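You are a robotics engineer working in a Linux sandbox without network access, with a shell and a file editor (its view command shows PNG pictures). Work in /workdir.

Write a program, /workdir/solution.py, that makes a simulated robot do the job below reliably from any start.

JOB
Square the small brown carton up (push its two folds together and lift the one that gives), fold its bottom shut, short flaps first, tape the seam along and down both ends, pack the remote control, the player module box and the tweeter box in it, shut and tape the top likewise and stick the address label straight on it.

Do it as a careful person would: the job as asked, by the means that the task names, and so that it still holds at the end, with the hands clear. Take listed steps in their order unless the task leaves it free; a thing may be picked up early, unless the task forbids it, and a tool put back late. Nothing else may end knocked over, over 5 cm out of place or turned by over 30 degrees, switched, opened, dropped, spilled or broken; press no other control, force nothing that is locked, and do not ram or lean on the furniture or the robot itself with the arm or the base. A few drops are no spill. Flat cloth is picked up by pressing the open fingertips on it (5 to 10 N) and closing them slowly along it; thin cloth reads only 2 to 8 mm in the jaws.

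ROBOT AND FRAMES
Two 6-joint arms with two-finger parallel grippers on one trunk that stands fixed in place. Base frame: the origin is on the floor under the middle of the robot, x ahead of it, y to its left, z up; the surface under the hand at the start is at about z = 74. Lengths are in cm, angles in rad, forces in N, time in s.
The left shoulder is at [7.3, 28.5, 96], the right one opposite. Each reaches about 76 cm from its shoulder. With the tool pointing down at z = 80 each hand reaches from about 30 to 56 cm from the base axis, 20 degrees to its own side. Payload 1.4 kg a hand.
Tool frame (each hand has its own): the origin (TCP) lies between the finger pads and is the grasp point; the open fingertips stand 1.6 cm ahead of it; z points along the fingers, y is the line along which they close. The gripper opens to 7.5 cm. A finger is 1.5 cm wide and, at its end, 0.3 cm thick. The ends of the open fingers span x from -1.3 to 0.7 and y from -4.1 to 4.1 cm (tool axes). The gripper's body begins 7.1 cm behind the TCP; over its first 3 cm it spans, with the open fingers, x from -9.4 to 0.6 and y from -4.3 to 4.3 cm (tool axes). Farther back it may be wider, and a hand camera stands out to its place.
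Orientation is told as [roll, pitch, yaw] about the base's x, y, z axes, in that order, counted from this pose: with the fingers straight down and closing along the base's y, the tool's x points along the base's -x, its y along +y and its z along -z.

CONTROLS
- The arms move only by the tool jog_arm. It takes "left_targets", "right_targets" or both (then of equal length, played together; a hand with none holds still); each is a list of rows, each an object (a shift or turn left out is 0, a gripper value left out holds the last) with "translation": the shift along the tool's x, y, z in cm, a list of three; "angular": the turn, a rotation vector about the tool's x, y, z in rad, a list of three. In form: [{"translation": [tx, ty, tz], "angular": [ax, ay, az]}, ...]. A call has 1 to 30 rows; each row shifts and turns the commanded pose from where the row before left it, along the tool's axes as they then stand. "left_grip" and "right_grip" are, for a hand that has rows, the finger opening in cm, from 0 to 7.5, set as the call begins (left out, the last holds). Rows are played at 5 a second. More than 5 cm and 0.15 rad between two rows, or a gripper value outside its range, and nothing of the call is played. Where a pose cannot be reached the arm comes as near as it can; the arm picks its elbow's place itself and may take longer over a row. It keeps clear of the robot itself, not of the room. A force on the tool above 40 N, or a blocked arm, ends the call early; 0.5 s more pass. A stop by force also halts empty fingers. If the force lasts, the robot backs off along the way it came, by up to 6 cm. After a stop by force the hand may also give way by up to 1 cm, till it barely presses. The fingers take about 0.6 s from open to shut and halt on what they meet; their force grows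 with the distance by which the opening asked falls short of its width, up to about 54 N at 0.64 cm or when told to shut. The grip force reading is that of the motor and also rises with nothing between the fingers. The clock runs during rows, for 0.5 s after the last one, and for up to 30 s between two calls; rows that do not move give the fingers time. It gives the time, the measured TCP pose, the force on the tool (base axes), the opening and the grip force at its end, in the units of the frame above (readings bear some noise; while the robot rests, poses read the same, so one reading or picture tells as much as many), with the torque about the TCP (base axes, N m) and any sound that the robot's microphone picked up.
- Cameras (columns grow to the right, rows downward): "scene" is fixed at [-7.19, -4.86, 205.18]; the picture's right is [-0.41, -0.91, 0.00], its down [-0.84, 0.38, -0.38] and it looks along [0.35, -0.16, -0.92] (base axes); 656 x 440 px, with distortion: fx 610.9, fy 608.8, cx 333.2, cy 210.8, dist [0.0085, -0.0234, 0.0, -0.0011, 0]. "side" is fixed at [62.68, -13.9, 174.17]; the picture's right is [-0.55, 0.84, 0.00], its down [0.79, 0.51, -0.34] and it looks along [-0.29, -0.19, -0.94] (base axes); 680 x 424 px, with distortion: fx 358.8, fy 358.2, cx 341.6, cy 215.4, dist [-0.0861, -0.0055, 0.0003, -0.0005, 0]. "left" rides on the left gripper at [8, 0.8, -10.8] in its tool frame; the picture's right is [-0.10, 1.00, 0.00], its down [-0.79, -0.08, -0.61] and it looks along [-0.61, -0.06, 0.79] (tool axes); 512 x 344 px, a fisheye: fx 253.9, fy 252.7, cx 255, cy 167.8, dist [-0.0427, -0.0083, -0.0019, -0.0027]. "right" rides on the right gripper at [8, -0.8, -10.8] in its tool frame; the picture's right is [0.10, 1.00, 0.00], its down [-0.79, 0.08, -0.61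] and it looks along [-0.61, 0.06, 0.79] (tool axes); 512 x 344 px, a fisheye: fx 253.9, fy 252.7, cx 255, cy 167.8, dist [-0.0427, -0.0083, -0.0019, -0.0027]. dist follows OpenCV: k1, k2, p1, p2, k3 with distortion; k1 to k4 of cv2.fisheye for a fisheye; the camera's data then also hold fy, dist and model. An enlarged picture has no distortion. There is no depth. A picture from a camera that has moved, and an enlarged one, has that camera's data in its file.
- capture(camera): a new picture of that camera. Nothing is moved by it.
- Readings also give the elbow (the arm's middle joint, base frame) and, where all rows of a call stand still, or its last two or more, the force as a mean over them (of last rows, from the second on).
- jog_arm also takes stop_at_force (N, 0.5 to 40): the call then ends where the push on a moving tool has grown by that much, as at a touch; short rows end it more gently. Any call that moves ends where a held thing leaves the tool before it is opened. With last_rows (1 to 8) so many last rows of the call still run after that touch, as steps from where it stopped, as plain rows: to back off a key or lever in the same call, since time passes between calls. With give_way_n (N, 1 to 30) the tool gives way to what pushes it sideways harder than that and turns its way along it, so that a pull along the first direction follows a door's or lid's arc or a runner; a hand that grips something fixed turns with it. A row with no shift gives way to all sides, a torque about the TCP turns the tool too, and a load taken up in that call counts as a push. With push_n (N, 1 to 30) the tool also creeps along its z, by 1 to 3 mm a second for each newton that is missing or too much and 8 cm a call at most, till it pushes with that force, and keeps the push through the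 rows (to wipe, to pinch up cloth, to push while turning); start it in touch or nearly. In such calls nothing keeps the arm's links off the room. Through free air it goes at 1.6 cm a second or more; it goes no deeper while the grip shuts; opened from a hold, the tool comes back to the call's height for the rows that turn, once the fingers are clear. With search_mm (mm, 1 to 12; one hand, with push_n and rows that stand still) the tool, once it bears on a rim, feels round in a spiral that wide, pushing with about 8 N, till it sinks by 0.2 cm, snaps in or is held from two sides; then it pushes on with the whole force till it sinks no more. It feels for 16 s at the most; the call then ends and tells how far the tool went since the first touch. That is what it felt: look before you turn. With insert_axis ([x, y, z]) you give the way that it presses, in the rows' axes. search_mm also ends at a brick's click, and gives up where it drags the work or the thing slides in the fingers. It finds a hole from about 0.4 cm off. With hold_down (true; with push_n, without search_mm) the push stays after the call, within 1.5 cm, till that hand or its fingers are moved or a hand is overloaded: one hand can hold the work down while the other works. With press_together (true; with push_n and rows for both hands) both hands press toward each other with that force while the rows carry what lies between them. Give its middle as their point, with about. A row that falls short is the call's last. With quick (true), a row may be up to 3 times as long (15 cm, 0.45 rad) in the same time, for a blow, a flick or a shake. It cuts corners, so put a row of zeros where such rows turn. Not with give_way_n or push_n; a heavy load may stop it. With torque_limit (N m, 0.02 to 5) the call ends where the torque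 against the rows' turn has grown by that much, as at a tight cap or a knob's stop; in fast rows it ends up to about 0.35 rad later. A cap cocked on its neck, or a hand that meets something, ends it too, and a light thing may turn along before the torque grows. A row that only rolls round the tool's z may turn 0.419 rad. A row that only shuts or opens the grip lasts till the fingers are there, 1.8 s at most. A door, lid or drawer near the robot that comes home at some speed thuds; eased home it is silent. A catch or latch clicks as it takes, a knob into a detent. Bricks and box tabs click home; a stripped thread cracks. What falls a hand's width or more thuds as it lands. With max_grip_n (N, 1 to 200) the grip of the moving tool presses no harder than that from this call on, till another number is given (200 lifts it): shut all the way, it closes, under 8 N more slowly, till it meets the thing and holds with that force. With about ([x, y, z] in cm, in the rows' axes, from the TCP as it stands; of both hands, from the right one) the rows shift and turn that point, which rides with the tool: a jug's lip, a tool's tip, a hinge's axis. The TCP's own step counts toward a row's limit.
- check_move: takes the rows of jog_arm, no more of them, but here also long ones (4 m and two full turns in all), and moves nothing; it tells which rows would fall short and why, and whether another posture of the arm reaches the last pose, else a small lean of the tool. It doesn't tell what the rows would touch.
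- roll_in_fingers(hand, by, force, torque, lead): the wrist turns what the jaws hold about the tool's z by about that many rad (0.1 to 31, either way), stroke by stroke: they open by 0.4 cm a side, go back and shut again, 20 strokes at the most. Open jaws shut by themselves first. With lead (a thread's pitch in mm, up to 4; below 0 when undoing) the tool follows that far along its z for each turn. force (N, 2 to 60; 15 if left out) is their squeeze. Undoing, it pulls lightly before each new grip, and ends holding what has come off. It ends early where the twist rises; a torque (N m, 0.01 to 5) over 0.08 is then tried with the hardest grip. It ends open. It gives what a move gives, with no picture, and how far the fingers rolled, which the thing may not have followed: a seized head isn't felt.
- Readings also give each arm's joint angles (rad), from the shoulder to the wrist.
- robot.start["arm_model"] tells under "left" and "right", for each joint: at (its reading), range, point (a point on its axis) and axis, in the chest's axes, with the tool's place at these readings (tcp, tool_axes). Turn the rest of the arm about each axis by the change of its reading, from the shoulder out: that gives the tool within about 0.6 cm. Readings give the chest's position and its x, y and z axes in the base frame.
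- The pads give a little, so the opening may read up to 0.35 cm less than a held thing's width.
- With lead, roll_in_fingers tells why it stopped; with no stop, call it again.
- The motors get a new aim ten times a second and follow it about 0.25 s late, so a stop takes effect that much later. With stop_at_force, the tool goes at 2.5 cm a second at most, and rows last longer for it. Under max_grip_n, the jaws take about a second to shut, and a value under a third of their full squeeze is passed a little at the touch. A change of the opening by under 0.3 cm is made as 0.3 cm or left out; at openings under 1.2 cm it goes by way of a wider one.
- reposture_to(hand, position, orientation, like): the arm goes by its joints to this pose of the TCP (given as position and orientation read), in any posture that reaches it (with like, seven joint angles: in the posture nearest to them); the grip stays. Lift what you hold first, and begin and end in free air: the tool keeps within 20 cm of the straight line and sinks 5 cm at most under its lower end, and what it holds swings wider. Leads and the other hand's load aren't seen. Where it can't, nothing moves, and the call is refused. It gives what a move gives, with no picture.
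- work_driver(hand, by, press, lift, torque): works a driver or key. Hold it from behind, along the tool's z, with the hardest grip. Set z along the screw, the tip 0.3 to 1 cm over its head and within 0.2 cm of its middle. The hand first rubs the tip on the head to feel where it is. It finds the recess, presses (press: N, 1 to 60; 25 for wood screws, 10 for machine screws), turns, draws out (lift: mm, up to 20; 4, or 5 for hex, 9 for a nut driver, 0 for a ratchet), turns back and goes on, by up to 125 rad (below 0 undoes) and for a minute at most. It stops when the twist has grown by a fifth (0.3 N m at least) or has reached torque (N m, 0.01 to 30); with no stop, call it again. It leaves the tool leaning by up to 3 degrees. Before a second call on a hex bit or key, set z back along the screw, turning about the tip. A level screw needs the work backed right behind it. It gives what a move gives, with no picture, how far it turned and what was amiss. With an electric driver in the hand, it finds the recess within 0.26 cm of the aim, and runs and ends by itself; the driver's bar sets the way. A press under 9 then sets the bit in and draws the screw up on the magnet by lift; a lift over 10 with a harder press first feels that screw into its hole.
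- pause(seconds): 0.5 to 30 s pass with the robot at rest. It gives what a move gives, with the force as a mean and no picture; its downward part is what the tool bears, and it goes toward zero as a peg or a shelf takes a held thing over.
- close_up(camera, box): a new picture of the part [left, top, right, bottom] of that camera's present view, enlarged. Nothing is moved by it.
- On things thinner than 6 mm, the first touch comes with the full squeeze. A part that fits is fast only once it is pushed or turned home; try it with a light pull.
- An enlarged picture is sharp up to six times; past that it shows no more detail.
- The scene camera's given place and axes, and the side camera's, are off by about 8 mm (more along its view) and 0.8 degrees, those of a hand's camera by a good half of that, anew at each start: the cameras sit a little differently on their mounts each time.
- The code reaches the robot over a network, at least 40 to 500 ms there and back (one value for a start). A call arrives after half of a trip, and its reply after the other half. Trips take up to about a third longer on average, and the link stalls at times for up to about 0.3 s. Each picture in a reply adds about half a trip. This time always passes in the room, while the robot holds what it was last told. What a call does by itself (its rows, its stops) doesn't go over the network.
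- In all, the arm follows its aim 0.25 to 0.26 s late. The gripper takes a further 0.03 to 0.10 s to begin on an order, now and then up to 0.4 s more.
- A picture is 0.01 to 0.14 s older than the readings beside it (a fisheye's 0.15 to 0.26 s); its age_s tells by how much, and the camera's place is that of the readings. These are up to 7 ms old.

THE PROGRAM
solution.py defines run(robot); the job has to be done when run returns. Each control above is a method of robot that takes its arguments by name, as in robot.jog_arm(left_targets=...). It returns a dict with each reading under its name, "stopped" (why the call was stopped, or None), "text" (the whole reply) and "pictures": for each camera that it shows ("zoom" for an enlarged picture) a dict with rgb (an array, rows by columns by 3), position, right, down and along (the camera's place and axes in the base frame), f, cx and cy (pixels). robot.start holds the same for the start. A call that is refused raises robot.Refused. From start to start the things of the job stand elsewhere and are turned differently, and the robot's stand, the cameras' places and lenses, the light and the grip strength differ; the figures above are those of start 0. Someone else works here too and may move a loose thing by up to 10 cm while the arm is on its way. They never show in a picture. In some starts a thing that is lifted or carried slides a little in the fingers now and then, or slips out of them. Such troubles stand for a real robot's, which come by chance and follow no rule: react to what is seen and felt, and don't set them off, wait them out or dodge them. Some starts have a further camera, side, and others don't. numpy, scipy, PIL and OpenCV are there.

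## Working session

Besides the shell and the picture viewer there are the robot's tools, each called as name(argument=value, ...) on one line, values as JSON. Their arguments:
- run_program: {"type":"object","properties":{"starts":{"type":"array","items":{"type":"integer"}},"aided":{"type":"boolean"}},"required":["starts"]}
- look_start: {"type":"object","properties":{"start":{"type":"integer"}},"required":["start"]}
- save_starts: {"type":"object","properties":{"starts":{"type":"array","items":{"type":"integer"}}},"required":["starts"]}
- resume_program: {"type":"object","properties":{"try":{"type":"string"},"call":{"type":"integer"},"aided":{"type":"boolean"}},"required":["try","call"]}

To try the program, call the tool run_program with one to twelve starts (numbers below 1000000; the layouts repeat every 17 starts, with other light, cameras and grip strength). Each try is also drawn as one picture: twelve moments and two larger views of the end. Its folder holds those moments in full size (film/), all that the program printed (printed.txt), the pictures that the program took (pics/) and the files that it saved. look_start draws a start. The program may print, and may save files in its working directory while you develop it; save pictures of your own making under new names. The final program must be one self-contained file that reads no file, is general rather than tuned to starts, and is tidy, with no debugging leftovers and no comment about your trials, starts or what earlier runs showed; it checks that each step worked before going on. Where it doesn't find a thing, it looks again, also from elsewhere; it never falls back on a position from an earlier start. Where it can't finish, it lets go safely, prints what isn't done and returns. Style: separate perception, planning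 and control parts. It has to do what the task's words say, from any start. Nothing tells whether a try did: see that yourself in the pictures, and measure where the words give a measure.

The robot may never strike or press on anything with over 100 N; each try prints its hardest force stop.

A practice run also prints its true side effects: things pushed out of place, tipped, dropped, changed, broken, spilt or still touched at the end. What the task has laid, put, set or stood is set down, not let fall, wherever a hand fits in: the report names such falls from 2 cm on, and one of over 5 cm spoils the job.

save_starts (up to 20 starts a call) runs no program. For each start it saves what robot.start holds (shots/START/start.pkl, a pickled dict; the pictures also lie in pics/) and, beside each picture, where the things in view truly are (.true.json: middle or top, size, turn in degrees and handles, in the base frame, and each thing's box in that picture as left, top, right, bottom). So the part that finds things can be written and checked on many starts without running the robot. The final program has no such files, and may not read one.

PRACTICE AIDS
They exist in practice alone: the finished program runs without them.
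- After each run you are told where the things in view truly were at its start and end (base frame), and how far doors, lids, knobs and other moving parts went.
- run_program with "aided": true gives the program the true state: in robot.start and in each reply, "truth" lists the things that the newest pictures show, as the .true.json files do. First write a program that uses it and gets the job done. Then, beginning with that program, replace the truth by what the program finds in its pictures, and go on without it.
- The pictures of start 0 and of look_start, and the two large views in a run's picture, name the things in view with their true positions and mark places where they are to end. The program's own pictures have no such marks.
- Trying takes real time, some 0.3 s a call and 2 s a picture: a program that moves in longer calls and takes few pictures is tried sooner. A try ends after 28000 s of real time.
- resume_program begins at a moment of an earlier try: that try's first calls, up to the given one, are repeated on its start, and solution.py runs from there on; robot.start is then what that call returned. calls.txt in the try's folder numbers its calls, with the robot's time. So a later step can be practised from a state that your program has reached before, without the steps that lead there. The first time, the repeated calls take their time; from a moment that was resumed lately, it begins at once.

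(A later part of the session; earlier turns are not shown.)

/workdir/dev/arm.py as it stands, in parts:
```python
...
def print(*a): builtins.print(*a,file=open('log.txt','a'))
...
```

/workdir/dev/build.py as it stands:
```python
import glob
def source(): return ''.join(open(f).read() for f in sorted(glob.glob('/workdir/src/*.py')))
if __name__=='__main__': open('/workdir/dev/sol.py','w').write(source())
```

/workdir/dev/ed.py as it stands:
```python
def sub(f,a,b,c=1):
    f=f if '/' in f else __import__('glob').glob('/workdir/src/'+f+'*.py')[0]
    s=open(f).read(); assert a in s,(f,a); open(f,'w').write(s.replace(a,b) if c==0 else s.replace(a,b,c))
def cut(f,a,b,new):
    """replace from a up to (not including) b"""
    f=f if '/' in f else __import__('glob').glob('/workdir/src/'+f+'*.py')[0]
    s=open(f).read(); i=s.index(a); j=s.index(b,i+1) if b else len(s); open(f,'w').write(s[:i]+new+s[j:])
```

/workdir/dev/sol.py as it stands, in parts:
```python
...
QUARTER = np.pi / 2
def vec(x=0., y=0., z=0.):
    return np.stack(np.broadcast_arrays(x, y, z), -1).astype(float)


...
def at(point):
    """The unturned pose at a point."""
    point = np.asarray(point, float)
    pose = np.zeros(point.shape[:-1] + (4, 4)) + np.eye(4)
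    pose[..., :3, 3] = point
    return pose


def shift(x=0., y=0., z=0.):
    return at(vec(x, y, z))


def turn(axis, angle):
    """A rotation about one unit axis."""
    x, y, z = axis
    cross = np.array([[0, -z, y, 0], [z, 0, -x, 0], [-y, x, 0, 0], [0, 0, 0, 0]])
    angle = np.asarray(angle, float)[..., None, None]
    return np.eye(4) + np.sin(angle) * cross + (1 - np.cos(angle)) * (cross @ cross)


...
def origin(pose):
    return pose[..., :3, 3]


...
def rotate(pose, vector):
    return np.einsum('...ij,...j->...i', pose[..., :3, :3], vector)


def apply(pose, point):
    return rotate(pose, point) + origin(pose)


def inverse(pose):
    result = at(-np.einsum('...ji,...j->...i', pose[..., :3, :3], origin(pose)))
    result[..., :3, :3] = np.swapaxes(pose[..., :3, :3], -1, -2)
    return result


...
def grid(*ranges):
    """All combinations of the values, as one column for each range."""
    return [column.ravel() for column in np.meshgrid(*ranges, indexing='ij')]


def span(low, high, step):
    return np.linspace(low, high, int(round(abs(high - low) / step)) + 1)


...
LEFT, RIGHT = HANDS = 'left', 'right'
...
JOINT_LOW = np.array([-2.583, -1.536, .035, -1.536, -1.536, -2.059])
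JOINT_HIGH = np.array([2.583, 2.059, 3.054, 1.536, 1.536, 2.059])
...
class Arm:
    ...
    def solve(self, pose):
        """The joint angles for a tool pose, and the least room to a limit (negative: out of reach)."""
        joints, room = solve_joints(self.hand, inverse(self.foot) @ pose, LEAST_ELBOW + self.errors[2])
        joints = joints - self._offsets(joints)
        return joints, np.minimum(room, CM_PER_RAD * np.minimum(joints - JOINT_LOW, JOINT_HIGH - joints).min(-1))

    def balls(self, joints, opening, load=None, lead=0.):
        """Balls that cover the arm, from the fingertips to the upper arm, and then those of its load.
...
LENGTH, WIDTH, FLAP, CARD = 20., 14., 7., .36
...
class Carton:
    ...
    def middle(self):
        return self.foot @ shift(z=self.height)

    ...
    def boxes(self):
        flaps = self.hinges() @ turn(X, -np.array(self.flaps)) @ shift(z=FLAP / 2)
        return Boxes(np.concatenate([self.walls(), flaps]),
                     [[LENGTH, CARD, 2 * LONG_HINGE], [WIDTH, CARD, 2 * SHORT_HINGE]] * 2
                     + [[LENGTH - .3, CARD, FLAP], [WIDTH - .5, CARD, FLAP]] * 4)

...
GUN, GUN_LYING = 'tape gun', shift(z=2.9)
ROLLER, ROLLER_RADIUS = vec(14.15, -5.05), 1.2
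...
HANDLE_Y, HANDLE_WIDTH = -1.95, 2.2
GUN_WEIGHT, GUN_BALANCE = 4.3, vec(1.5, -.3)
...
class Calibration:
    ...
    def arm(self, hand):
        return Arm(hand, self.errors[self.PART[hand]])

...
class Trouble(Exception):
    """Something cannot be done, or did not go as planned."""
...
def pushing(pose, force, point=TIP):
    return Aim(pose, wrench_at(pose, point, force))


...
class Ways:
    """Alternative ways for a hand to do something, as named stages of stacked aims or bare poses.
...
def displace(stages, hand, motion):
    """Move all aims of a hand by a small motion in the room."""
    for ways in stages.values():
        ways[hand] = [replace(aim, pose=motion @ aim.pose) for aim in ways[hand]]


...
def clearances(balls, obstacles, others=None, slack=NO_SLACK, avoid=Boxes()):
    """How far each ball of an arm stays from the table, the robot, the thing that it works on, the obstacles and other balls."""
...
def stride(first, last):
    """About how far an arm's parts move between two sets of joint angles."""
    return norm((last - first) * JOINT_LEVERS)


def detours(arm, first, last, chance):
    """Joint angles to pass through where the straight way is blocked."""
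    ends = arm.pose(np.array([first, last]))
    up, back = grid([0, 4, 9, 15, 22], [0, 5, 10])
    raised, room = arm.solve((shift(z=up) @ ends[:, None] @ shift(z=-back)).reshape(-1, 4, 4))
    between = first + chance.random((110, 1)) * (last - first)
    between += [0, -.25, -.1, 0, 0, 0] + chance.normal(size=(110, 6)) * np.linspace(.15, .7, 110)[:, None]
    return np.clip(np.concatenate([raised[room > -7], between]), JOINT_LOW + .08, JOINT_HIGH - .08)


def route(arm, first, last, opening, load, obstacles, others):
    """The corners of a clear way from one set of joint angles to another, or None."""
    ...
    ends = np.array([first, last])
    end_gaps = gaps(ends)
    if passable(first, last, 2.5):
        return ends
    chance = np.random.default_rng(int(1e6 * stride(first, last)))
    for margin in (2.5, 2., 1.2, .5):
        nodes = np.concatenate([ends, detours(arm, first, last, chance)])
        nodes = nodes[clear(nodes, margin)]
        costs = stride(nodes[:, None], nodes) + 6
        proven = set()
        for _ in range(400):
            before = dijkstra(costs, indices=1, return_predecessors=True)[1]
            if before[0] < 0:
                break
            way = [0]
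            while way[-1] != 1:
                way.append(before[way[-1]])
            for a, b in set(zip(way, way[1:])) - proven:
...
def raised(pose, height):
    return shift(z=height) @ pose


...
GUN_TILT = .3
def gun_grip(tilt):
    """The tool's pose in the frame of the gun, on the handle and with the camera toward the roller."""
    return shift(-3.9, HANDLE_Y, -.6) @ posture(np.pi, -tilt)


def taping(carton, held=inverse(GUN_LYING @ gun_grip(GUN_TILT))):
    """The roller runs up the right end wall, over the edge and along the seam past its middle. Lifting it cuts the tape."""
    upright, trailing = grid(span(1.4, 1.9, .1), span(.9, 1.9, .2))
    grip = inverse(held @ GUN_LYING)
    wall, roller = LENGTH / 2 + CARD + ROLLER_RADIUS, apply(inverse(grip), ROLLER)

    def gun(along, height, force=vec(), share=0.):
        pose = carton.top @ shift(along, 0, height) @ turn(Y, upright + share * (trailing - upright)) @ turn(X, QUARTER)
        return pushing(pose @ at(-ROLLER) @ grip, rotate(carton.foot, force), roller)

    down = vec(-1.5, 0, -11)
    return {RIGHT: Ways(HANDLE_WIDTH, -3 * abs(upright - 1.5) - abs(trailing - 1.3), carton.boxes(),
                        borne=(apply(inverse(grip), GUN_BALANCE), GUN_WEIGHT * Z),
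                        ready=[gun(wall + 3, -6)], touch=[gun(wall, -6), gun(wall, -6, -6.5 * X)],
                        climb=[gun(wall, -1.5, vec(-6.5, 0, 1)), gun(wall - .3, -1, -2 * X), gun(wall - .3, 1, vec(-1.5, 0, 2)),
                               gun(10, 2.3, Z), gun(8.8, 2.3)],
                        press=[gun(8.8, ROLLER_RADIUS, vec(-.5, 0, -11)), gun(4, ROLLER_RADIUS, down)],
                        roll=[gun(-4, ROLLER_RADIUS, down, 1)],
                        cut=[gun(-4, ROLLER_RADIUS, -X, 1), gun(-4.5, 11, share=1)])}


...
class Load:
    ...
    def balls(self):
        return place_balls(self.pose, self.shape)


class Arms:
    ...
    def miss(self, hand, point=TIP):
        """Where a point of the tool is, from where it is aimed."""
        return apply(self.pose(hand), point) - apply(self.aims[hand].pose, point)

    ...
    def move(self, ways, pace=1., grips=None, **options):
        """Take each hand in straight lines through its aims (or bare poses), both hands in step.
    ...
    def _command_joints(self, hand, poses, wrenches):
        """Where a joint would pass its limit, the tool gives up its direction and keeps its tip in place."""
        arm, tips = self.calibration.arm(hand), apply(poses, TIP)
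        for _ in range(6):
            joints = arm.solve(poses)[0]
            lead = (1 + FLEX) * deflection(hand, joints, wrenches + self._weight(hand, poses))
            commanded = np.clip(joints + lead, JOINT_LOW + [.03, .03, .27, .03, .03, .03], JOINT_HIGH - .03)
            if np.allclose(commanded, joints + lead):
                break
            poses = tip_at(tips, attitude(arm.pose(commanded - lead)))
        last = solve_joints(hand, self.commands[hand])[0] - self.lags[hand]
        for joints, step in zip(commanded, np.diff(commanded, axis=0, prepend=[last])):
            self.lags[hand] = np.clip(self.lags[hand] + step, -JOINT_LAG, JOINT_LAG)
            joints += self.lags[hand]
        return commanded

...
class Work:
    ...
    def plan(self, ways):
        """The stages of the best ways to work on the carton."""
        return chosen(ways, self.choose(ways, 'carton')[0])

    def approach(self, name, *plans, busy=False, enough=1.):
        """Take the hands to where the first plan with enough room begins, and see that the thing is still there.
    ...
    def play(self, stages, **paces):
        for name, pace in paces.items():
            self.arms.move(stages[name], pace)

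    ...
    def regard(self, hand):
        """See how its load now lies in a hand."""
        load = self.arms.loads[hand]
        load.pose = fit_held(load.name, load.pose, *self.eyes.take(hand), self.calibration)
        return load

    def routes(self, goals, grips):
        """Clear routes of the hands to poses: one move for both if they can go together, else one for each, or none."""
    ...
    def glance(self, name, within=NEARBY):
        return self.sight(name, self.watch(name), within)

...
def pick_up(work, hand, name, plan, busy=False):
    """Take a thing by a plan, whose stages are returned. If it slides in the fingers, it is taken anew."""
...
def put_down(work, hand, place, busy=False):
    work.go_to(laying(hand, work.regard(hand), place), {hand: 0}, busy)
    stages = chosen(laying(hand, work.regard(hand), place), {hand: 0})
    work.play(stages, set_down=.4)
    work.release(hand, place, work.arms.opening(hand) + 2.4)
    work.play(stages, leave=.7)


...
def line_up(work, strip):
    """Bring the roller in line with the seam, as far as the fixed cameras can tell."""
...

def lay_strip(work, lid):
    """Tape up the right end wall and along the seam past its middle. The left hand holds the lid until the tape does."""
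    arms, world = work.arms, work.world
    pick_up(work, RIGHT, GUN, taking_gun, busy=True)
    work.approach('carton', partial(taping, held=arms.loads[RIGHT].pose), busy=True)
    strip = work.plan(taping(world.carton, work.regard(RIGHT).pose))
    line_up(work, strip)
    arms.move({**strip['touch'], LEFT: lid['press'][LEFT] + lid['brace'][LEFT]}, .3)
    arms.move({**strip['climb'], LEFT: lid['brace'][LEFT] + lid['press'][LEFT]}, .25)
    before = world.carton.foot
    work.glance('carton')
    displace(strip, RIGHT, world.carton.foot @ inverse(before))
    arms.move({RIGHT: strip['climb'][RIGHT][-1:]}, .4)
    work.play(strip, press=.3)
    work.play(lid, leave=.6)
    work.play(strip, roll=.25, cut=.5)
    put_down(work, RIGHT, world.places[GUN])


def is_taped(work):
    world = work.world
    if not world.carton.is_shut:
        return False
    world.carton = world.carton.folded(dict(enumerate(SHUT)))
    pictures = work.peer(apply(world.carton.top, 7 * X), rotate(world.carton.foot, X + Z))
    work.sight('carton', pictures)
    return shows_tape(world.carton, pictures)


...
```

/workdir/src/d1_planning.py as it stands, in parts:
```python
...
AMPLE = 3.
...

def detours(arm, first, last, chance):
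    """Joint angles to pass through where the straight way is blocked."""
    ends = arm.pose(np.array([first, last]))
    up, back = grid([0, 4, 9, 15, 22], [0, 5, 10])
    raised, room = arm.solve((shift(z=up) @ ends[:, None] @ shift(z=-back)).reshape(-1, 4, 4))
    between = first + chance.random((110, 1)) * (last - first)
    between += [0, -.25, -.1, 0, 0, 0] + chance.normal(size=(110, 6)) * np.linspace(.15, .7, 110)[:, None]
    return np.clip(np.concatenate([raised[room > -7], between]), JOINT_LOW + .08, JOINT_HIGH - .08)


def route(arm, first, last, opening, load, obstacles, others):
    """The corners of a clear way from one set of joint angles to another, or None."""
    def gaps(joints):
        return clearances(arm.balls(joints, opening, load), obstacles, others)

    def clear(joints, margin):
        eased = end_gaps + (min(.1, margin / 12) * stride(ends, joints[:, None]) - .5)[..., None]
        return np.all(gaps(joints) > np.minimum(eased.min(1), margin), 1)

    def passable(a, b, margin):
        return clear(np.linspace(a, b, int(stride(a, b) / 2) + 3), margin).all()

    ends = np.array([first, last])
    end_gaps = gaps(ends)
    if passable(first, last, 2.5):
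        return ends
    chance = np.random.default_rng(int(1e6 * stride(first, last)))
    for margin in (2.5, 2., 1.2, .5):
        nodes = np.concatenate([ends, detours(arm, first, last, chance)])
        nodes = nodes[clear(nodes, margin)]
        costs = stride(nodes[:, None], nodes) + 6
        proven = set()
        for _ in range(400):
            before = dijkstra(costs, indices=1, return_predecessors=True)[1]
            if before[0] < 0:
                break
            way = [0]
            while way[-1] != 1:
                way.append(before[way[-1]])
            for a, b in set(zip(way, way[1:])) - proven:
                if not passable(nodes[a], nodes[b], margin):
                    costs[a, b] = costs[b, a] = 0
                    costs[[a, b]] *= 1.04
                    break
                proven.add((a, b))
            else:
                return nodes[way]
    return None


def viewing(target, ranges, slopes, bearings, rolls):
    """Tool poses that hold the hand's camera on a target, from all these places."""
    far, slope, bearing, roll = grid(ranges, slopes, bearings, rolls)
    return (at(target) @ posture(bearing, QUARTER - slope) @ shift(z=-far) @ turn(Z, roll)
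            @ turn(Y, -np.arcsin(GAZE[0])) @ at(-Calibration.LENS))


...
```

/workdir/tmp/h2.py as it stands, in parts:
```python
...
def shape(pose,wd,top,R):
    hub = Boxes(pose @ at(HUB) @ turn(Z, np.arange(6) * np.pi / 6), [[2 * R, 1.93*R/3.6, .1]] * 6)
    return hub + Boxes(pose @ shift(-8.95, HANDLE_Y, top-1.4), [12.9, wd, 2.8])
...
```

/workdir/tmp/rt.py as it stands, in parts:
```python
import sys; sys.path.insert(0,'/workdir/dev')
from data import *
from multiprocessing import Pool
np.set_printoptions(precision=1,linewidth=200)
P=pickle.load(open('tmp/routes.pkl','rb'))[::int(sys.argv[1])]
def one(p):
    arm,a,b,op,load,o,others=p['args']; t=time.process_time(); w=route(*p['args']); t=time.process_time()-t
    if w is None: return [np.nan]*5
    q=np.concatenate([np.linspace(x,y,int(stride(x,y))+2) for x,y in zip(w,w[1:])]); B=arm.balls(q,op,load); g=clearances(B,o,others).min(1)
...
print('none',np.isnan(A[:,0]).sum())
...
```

View /workdir/tmp/a.png

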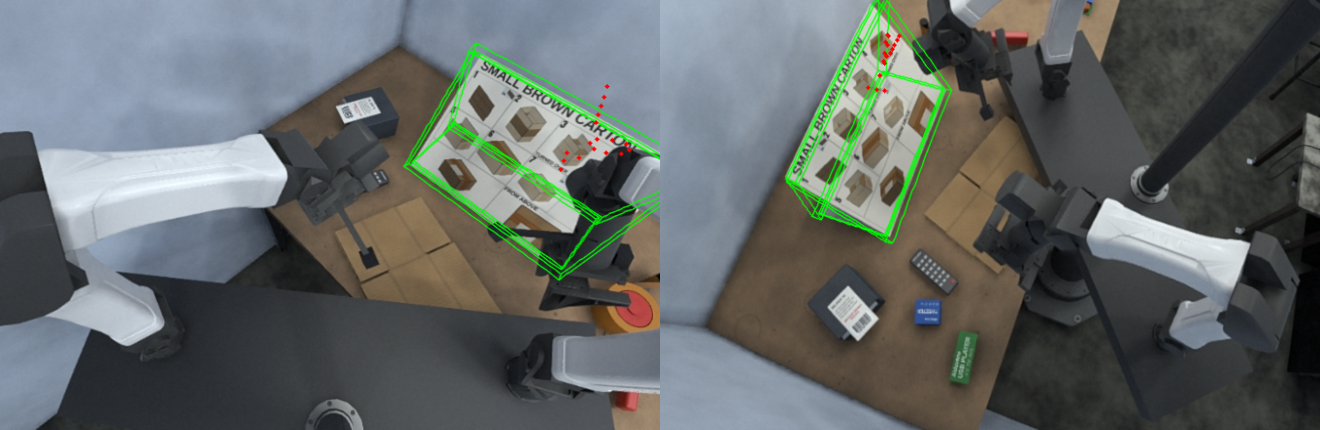

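```bash
cd /workdir && python3 - <<'E'
import sys; sys.path.insert(0,'dev')
from ed import *
sub('d1','''    """Joint angles to pass through where the straight way is blocked."""''','''    """Joint angles to pass through where the straight way is blocked. The wrist has to stay ahead of the shoulder."""''')
sub('d1',"""    return np.clip(np.concatenate([raised[room > -7], between]), JOINT_LOW + .08, JOINT_HIGH - .08)
""","""    nodes = np.clip(np.concatenate([raised[room > -7], between]), JOINT_LOW + .08, JOINT_HIGH - .08)
    leant_back = nodes - [0, .15, 0, 0, 0, 0]
    return nodes[stride(arm.solve(arm.pose(leant_back))[0], leant_back) < 1]
""")
sub('d1',"""        costs = stride(nodes[:, None], nodes) + 6
""","""        heights = origin(arm.pose(nodes))[:, 2]
        costs = stride(nodes[:, None], nodes) + 6 + 1.5 * np.maximum(heights - heights[:2].max(), 0)
""")
cut('d2',"def taping(carton, held","\n\n# ====",'''def taping(carton, held=inverse(GUN_LYING @ gun_grip(GUN_TILT)), landing=8.7):
    """The roller runs up the right end wall, over the edge and along the seam past its middle. Lifting it cuts the tape."""
    upright, trailing = grid(span(1.4, 1.9, .1), span(.9, 1.9, .2))
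    grip = inverse(held @ GUN_LYING)
    wall, roller = LENGTH / 2 + CARD + ROLLER_RADIUS, apply(inverse(grip), ROLLER)

    def gun(along, height, force=vec(), share=0.):
        pose = carton.top @ shift(along, 0, height) @ turn(Y, upright + share * (trailing - upright)) @ turn(X, QUARTER)
        return pushing(pose @ at(-ROLLER) @ grip, rotate(carton.foot, force), roller)

    down = vec(-1.5, 0, -11)
    return {RIGHT: Ways(HANDLE_WIDTH, -3 * abs(upright - 1.5) - abs(trailing - 1.3), carton.boxes(),
                        borne=(apply(inverse(grip), GUN_BALANCE), GUN_WEIGHT * Z),
                        ready=[gun(wall + 3, -6)], touch=[gun(wall, -6), gun(wall, -6, -6.5 * X)],
                        climb=[gun(wall, -1.5, vec(-6.5, 0, 1)), gun(wall - .3, -1, -2 * X), gun(wall - .3, 1, vec(-1.5, 0, 2)),
                               gun(10, 2.3, Z), gun(landing, 2.3)],
                        press=[gun(landing, ROLLER_RADIUS - .5), gun(landing, ROLLER_RADIUS, vec(-1, 0, -11)), gun(4, ROLLER_RADIUS, down)],
                        roll=[gun(-4, ROLLER_RADIUS, down, 1)],
                        cut=[gun(-4, ROLLER_RADIUS, -X, 1), gun(-4.5, 11, share=1)])}
''')
cut('g4',"def lay_strip(work, lid):","def is_taped",'''def start_strip(work, lid):
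    """Tape up the right end wall and onto the lid. Returns the stages of the plan."""
    arms, world = work.arms, work.world
    for landing in (8.7, 8.1, 7.5):
        strip = work.plan(taping(world.carton, work.regard(RIGHT).pose, landing))
        line_up(work, strip)
        arms.move({**strip['touch'], LEFT: lid['press'][LEFT] + lid['brace'][LEFT]}, .3)
        arms.move({**strip['climb'], LEFT: lid['brace'][LEFT] + lid['press'][LEFT]}, .25)
        before = world.carton.foot
        work.glance('carton')
        displace(strip, RIGHT, world.carton.foot @ inverse(before))
        arms.move({RIGHT: strip['climb'][RIGHT][-1:]}, .4)
        work.play(strip, press=.3)
        if arms.miss(RIGHT)[2] > -2.5:
            return strip
        work.play(strip, ready=.4)
        work.glance('carton')
    raise Trouble('the roller slips off the lid')


def lay_strip(work, lid):
    """Tape up the right end wall and along the seam past its middle. The left hand holds the lid until the tape does."""
    pick_up(work, RIGHT, GUN, taking_gun, busy=True)
    work.approach('carton', partial(taping, held=work.arms.loads[RIGHT].pose), busy=True)
    strip = start_strip(work, lid)
    work.play(lid, leave=.6)
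    work.play(strip, roll=.25, cut=.5)
    put_down(work, RIGHT, work.world.places[GUN])


''')
E
python3 dev/build.py; python3 tmp/rt.py 1
```

```text
none 1
length [  3.3  85.6 108.  139.1 145.9 158.9]
ratio [1.  1.  1.  1.2 1.5 1.6]
midgap [1.3 2.7 3.4 5.1 6.3 9. ]
height [ 8.9 19.  32.7 40.2 46.  53. ]
time [0.  0.  0.1 0.4 2.9 4.9]
[('73_22', 902, 'l'), ('74_56', 1030, 'l'), ('74_56', 1092, 'l'), ('74_56', 1209, 'l')]
```

```bash
cd /workdir && python3 - <<'E'
import sys; sys.path.insert(0,'dev')
from ed import *
sub('d1',"""    ends = arm.pose(np.array([first, last]))
    up, back = grid([0, 4, 9, 15, 22], [0, 5, 10])
    raised, room = arm.solve((shift(z=up) @ ends[:, None] @ shift(z=-back)).reshape(-1, 4, 4))
""","""    straight = arm.pose(np.linspace(first, last, 5))
    up, back = grid([0, 4, 9, 15, 22], [0, 5, 10])
    raised, room = arm.solve((shift(z=up) @ straight[:, None] @ shift(z=-back)).reshape(-1, 4, 4))
""")
E
python3 dev/build.py; python3 tmp/rt.py 1; cat > tmp/t3.py <<'E'
import sys; sys.path.insert(0,'/workdir/dev')
from data import *
np.set_printoptions(precision=1,linewidth=200)
P=pickle.load(open('tmp/routes.pkl','rb'))
for key in (('074_start56',1030),('074_start56',1209),('073_start22',902)):
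    p=[p for p in P if (p['run'],p['n'])==key][0]; arm,a,b,op,load,o,others=p['args']
    q=np.linspace(a,b,16); g=clearances(arm.balls(q,op,load),o,others); print(g.min(1).round(1),g.argmin(1))
    for k in range(10):
        t=time.time(); w=route(arm,a+k*1e-4,b,op,load,o,others)
        if w is None: print('None',end='; '); continue
        q=np.concatenate([np.linspace(x,y,int(stride(x,y))+2) for x,y in zip(w,w[1:])]); g=clearances(arm.balls(q,op,load),o,others).min(1)
        print(len(w),stride(w[:-1],w[1:]).sum().round(),g.min().round(1),round(time.time()-t,1),end='; ')
    print()
E
python3 tmp/t3.py
```

```text
none 4
length [  3.3  85.6 106.1 134.6 144.7 165.2]
ratio [1.  1.  1.  1.2 1.4 1.5]
midgap [0.8 2.6 3.2 4.9 6.2 9. ]
height [ 8.9 19.4 32.6 39.9 42.4 50.3]
time [0.  0.  0.1 0.4 4.  6.5]
[('72_22', 445, 'l'), ('73_22', 902, 'l'), ('73_22', 1016, 'l'), ('74_56', 307, 'l'), ('74_56', 380, 'l'), ('74_56', 494, 'l'), ('74_56', 880, 'l'), ('74_56', 1030, 'l'), ('74_56', 1092, 'l'), ('74_56', 1209, 'l'), ('74_56', 1324, 'l'), ('74_56', 1402, 'l')]
[ 4.8  1.8 -1.2 -2.2 -3.  -2.2 -2.4 -0.8  0.6  0.5 -0.  -0.3 -0.1  0.4  1.3  2.7] [50 50 48 48 48 46 45 45  0 45 45 45 45 45 45 45]
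None; 4 150.0 2.7 4.7; 4 143.0 2.0 2.8; 4 137.0 1.6 5.8; 5 137.0 0.7 6.2; None; 5 140.0 2.3 3.1; 4 151.0 1.8 4.8; None; 4 142.0 2.1 3.0; 
[ 4.  -0.5 -2.9 -2.5 -2.  -1.8 -0.5 -0.6 -1.  -0.3 -0.7 -0.8 -0.5  0.1  1.2  2.7] [48 48 48 47 46 45  0  0 57 57 45 45 45 45 45 45]
4 140.0 0.8 6.0; 4 143.0 2.7 1.0; 4 142.0 2.7 1.2; 4 132.0 1.2 4.1; 4 138.0 1.4 4.7; 4 139.0 2.1 2.7; 4 135.0 2.7 2.7; 4 140.0 0.8 6.3; 4 147.0 1.2 4.9; 4 146.0 1.5 4.8; 
[ 5.8  2.1 -1.1 -3.  -3.2 -2.6 -2.5 -2.  -1.4 -0.2  0.  -0.1  0.   0.4  1.3  2.7] [16 50 50 56 56 56 48 45 45 54 51 51 45 45 45 45]
None; None; None; 5 149.0 2.1 2.9; 4 125.0 2.3 5.1; 5 147.0 2.2 5.1; None; None; None; 5 132.0 2.1 3.1; 
```

```bash
cd /workdir && cp src/d1_planning.py tmp/d1_graph.py && python3 - <<'E'
import sys; sys.path.insert(0,'dev')
from ed import *
cut('d1',"def detours(","def viewing",'''def route(arm, first, last, opening, load, obstacles, others):
    """The corners of a clear way from one set of joint angles to another, or None.

    A blocked way is bent by chance, over and over, and the clearest, shortest and lowest of the outcomes are kept.
    """
    def judged(ways, steps):
        joints = np.linspace(ways[:, :-1], ways[:, 1:], steps, endpoint=False, axis=2)
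        balls = arm.balls(joints, opening, load)
        wanted = np.minimum((end_gaps + .1 * stride(ends, joints[..., None, :])[..., None] - .5).min(-2), AMPLE)
        lack = (np.maximum(wanted - clearances(balls, obstacles, others), 0) / np.maximum(wanted, 1)).max(-1)
        height = np.maximum(balls[..., 0, 2] - end_balls[:, 0, 2].max(), 0).max((1, 2))
        return (stride(ways[:, :-1], ways[:, 1:]) * (1 + 15 * lack.mean(2))).sum(1) + 60 * lack.max((1, 2)) + height, lack.max((1, 2))

    ends, chance = np.array([first, last]), np.random.default_rng(int(1e6 * stride(first, last)))
    end_balls, steps = arm.balls(ends, opening, load), int(stride(first, last) / 18) + 3
    end_gaps, ways = clearances(end_balls, obstacles, others), np.linspace(first, last, 6)[None]
    if judged(ways, 2 * steps)[1] < .15:
        return ends
    for generation in range(40):
        humps = np.exp(-((np.arange(6) - chance.uniform(.5, 4.5, (40, 1))) / chance.uniform(.7, 3, (40, 1))) ** 2) * [0, 1, 1, 1, 1, 0]
        bends = np.geomspace(.03, .7, 40)[:, None] * (chance.normal(size=(40, 6)) - [0, .5, 0, 0, 0, 0])
        bent = np.clip(chance.choice(ways, 40) + humps[..., None] * bends[:, None], ends.min(0, initial=9).clip(max=JOINT_LOW + .08), ends.max(0).clip(min=JOINT_HIGH - .08))
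        ways = np.concatenate([ways, bent[is_ahead(arm, bent[:, 1:-1]).all(1)]])
        costs, lacks = judged(ways, steps)
        ways = ways[np.argsort(costs)[:4]]
        if generation > 1 and lacks[np.argmin(costs)] < .1 + generation / 150 and judged(ways[:1], 3 * steps)[1] < .2 + generation / 150:
            break
    return ways[0] if judged(ways[:1], 3 * steps)[1] < .8 else None


def is_ahead(arm, joints):
    """Whether the wrist is well ahead of the shoulder. Behind it, the arm would swing round to reach the same pose."""
    leant_back = joints - [0, .1, 0, 0, 0, 0]
    return stride(arm.solve(arm.pose(leant_back))[0], leant_back) < 1


''')
E
python3 dev/build.py; python3 tmp/rt.py 1; python3 tmp/t3.py; sed -n '64,80p;101,138p' src/b_models.py
```

```text
none 0
length [  3.3  84.7 108.6 140.4 151.1 183.4]
ratio [1.  1.  1.  1.3 1.5 1.7]
midgap [2.1 3.  3.6 4.8 5.8 9. ]
height [ 8.9 17.1 32.9 46.7 63.1 75.2]
time [0.  0.1 0.3 0.9 1.1 1.2]
[]
[ 4.8  1.8 -1.2 -2.2 -3.  -2.2 -2.4 -0.8  0.6  0.5 -0.  -0.3 -0.1  0.4  1.3  2.7] [50 50 48 48 48 46 45 45  0 45 45 45 45 45 45 45]
6 117.0 2.7 0.3; 6 155.0 2.7 0.7; 6 130.0 2.6 0.4; 6 156.0 2.7 0.5; 6 127.0 2.7 0.5; 6 142.0 2.6 0.3; 6 122.0 2.7 0.3; 6 137.0 2.3 0.6; 6 146.0 2.7 0.6; 6 135.0 2.7 0.3; 
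[ 4.  -0.5 -2.9 -2.5 -2.  -1.8 -0.5 -0.6 -1.  -0.3 -0.7 -0.8 -0.5  0.1  1.2  2.7] [48 48 48 47 46 45  0  0 57 57 45 45 45 45 45 45]
6 138.0 2.6 0.5; 6 145.0 2.7 0.7; 6 158.0 2.7 0.3; 6 133.0 2.7 0.5; 6 172.0 2.7 0.4; 6 167.0 2.7 0.3; 6 146.0 2.7 1.1; 6 156.0 2.7 0.5; 6 158.0 2.7 0.4; 6 127.0 2.7 0.5; 
[ 5.8  2.1 -1.1 -3.  -3.2 -2.6 -2.5 -2.  -1.4 -0.2  0.  -0.1  0.   0.4  1.3  2.7] [16 50 50 56 56 56 48 45 45 54 51 51 45 45 45 45]
6 151.0 2.7 0.4; 6 167.0 2.7 0.6; 6 147.0 2.7 0.7; 6 134.0 2.7 0.4; 6 151.0 2.6 0.3; 6 143.0 2.7 0.4; 6 126.0 2.7 0.5; 6 145.0 2.7 0.7; 6 146.0 2.6 0.4; 6 130.0 2.7 0.5; 
def solve_joints(hand, pose, least_elbow=0.):
    """The joint angles for a tool pose, and how far it is within the arm's span."""
    upper, fore, crook = 26.4, np.hypot(6, 24.5), np.arctan2(6, 24.5)
    straightest = np.cos(max(least_elbow - crook, 0))
    wrist = apply(pose, vec(-4.4, 0, -16.63)) - SHOULDER[hand]
    swing = np.arctan2(wrist[..., 1], wrist[..., 0])
    axes = turn(Z, -swing) @ pose
    pitch = wrap(np.arctan2(axes[..., 0, 2], axes[..., 2, 2]) - 2.35) + 2.35
    out = norm(wrist[..., :2]) - 2 - 7.4 * np.sin(pitch)
    rise = wrist[..., 2] - 7.4 * np.cos(pitch)
    length = np.hypot(out, rise)
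    bend = np.arccos(np.clip((length ** 2 - upper ** 2 - fore ** 2) / (2 * upper * fore), -1, straightest))
    shoulder = np.arctan2(out, rise) - np.arctan2(fore * np.sin(bend), upper + fore * np.cos(bend))
    joints = np.stack([swing, shoulder, bend + crook, pitch - shoulder - bend - crook,
                       -np.arcsin(np.clip(axes[..., 1, 2], -1, 1)), np.arctan2(axes[..., 1, 0], axes[..., 1, 1])], -1)
    return joints, np.minimum(np.sqrt(upper ** 2 + fore ** 2 + 2 * upper * fore * straightest) - length, norm(wrist[..., :2]) - 6)

class Arm:
    """An arm as it truly is. Joint angles are those that its motors read.

    Its errors are six joint offsets, its sag, and the shift and tilt of its foot.
    """
    # The readings are zeroed so that, in this posture, the joint offsets do not displace the TCP.
    ZEROED = np.array([0, .3, 1.9, np.pi - 2.2, 0, 0])

    def __init__(self, hand, errors):
        self.hand, self.errors = hand, errors
        read, true = origin(tool_pose(hand, np.array([self.ZEROED, self.ZEROED + self._offsets(self.ZEROED)])))
        self.foot = at(read) @ twist(np.r_[errors[7:12], 0]) @ at(-true)

    def _offsets(self, joints):
        weight = wrench_at(tool_pose(self.hand, joints), HAND_BALANCE, -HAND_WEIGHT * Z)
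        return self.errors[:6] + (1 + self.errors[6]) * FLEX * deflection(self.hand, joints, weight)

    def pose(self, joints):
        return self.foot @ tool_pose(self.hand, joints + self._offsets(joints))

    def solve(self, pose):
        """The joint angles for a tool pose, and the least room to a limit (negative: out of reach)."""
        joints, room = solve_joints(self.hand, inverse(self.foot) @ pose, LEAST_ELBOW + self.errors[2])
        joints = joints - self._offsets(joints)
        return joints, np.minimum(room, CM_PER_RAD * np.minimum(joints - JOINT_LOW, JOINT_HIGH - joints).min(-1))

    def balls(self, joints, opening, load=None, lead=0.):
        """Balls that cover the arm, from the fingertips to the upper arm, and then those of its load.

        Each is given twice: where it is, and where the robot reckons it to be by a command that leads the joints.
        """
        finger = FINGER_BALLS + [0, opening / 2, 0, 0]
        fingers = np.stack([finger, finger * [1, -1, 1, 1]], 1).reshape(-1, 4)
        parts = [(6, fingers), (6, GRIPPER_BALLS), *LINK_BALLS.items()] + ([] if load is None else [(6, load)])
        true = [self.foot @ pose for pose in link_poses(self.hand, joints + self._offsets(joints))]
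        return np.concatenate([np.concatenate([place_balls(poses[link], balls) for link, balls in parts], -2)
                               for poses in (true, link_poses(self.hand, joints + lead))], -1)
```

```bash
cd /workdir && python3 - <<'E'
import sys; sys.path.insert(0,'dev')
from ed import *
cut('d1',"def route(","def viewing",'''def bent(arm, ways, chance, count=40):
    """Ways like these, each with a bend made by chance. The wrist stays ahead of the shoulder, or the arm would swing round."""
    ways, corners = chance.choice(ways, count), np.arange(ways.shape[1] - 2)
    humps = np.exp(-((corners - chance.uniform(-.5, len(corners) - .5, (count, 1))) / chance.uniform(.7, 3, (count, 1))) ** 2)
    bends = np.geomspace(.04, .7, count)[:, None] * (chance.normal(size=(count, 6)) - [0, .4, 0, 0, 0, 0])
    ways[:, 1:-1] = np.clip(ways[:, 1:-1] + humps[..., None] * bends[:, None], COMMAND_LOW + .03, COMMAND_HIGH - .03)
    leant_back = ways[:, 1:-1] - [0, .1, 0, 0, 0, 0]
    return ways[stride(arm.solve(arm.pose(leant_back))[0], leant_back).max(1) < 2]


def route(arm, first, last, opening, load, obstacles, others):
    """The corners of a clear way from one set of joint angles to another, or None.

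    A blocked way is bent over and over, and the clearest, shortest and lowest of the outcomes are kept.
    """
    def judged(ways, steps):
        joints = np.linspace(ways[:, :-1], ways[:, 1:], steps, endpoint=False, axis=2)
        balls = arm.balls(joints, opening, load)
        wanted = np.minimum((end_gaps + .1 * stride(ends, joints[..., None, :])[..., None] - .5).min(-2), AMPLE)
        lacks = (np.maximum(wanted - clearances(balls, obstacles, others), 0) / np.maximum(wanted, 1)).max(-1)
        length = (stride(ways[:, :-1], ways[:, 1:]) * (1 + 15 * lacks.mean(2))).sum(1)
        return length + 60 * lacks.max((1, 2)) + 1.5 * balls[..., 0, 2].max((1, 2)), lacks.max((1, 2))

    ends, steps = np.array([first, last]), int(stride(first, last) / 18) + 3
    end_gaps = clearances(arm.balls(ends, opening, load), obstacles, others)
    ways, chance = np.linspace(first, last, 6)[None], np.random.default_rng(int(1e6 * stride(first, last)))
    if judged(ways, 2 * steps)[1] < .15:
        return ends
    for tolerated in (.25, .35, .45, .6, .8):
        for _ in range(9):
            ways = np.concatenate([ways, bent(arm, ways, chance)])
            ways = ways[np.argsort(judged(ways, steps)[0])[:4]]
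        if judged(ways[:1], 3 * steps)[1] < tolerated:
            return ways[0]
        steps += 1
    return None


''')
sub('e_',"JOINT_LOW + [.03, .03, .27, .03, .03, .03], JOINT_HIGH - .03)","COMMAND_LOW, COMMAND_HIGH)")
E
grep -n "JOINT_LOW\|LEAST_ELBOW\|dijkstra" src/*.py | cut -c1-170
```

```text
src/a_geometry.py:23:from scipy.sparse.csgraph import dijkstra
src/b_models.py:14:JOINT_LOW = np.array([-2.583, -1.536, .035, -1.536, -1.536, -2.059])
src/b_models.py:17:LEAST_ELBOW = .44
src/b_models.py:123:        joints, room = solve_joints(self.hand, inverse(self.foot) @ pose, LEAST_ELBOW + self.errors[2])
src/b_models.py:125:        return joints, np.minimum(room, CM_PER_RAD * np.minimum(joints - JOINT_LOW, JOINT_HIGH - joints).min(-1))
src/f_work.py:103:            goal = np.clip(arm.solve(goals[hand])[0], JOINT_LOW, JOINT_HIGH)
```

```bash
cd /workdir && grep -n "JOINT_HIGH\|JOINT_LOW\|COMMAND_LOW\|dijkstra" src/*.py && wc -l src/*.py && cat solution.py
```

```text
src/a_geometry.py:23:from scipy.sparse.csgraph import dijkstra
src/b_models.py:14:JOINT_LOW = np.array([-2.583, -1.536, .035, -1.536, -1.536, -2.059])
src/b_models.py:15:JOINT_HIGH = np.array([2.583, 2.059, 3.054, 1.536, 1.536, 2.059])
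src/b_models.py:125:        return joints, np.minimum(room, CM_PER_RAD * np.minimum(joints - JOINT_LOW, JOINT_HIGH - joints).min(-1))
src/d1_planning.py:143:    ways[:, 1:-1] = np.clip(ways[:, 1:-1] + humps[..., None] * bends[:, None], COMMAND_LOW + .03, COMMAND_HIGH - .03)
src/e_control.py:183:            commanded = np.clip(joints + lead, COMMAND_LOW, COMMAND_HIGH)
src/f_work.py:103:            goal = np.clip(arm.solve(goals[hand])[0], JOINT_LOW, JOINT_HIGH)
   165 src/a_geometry.py
   315 src/b_models.py
   163 src/c1_pictures.py
   115 src/c2_search.py
   198 src/c3_fit.py
    69 src/c4_eyes.py
   237 src/c5_things.py
   188 src/d1_planning.py
   519 src/d2_plans.py
   220 src/d3_places.py
   236 src/e_control.py
   227 src/f_work.py
    37 src/g1_survey.py
    99 src/g2_things.py
   181 src/g3_carton.py
   192 src/g4_tape.py
    96 src/g5_pack.py
    52 src/h_run.py
  3309 total
import sys; sys.path.insert(0,'/workdir/dev')
from harness import *
G.abort=False; G.patience=6; G.tight=.3
def run(robot): auto(robot)
```

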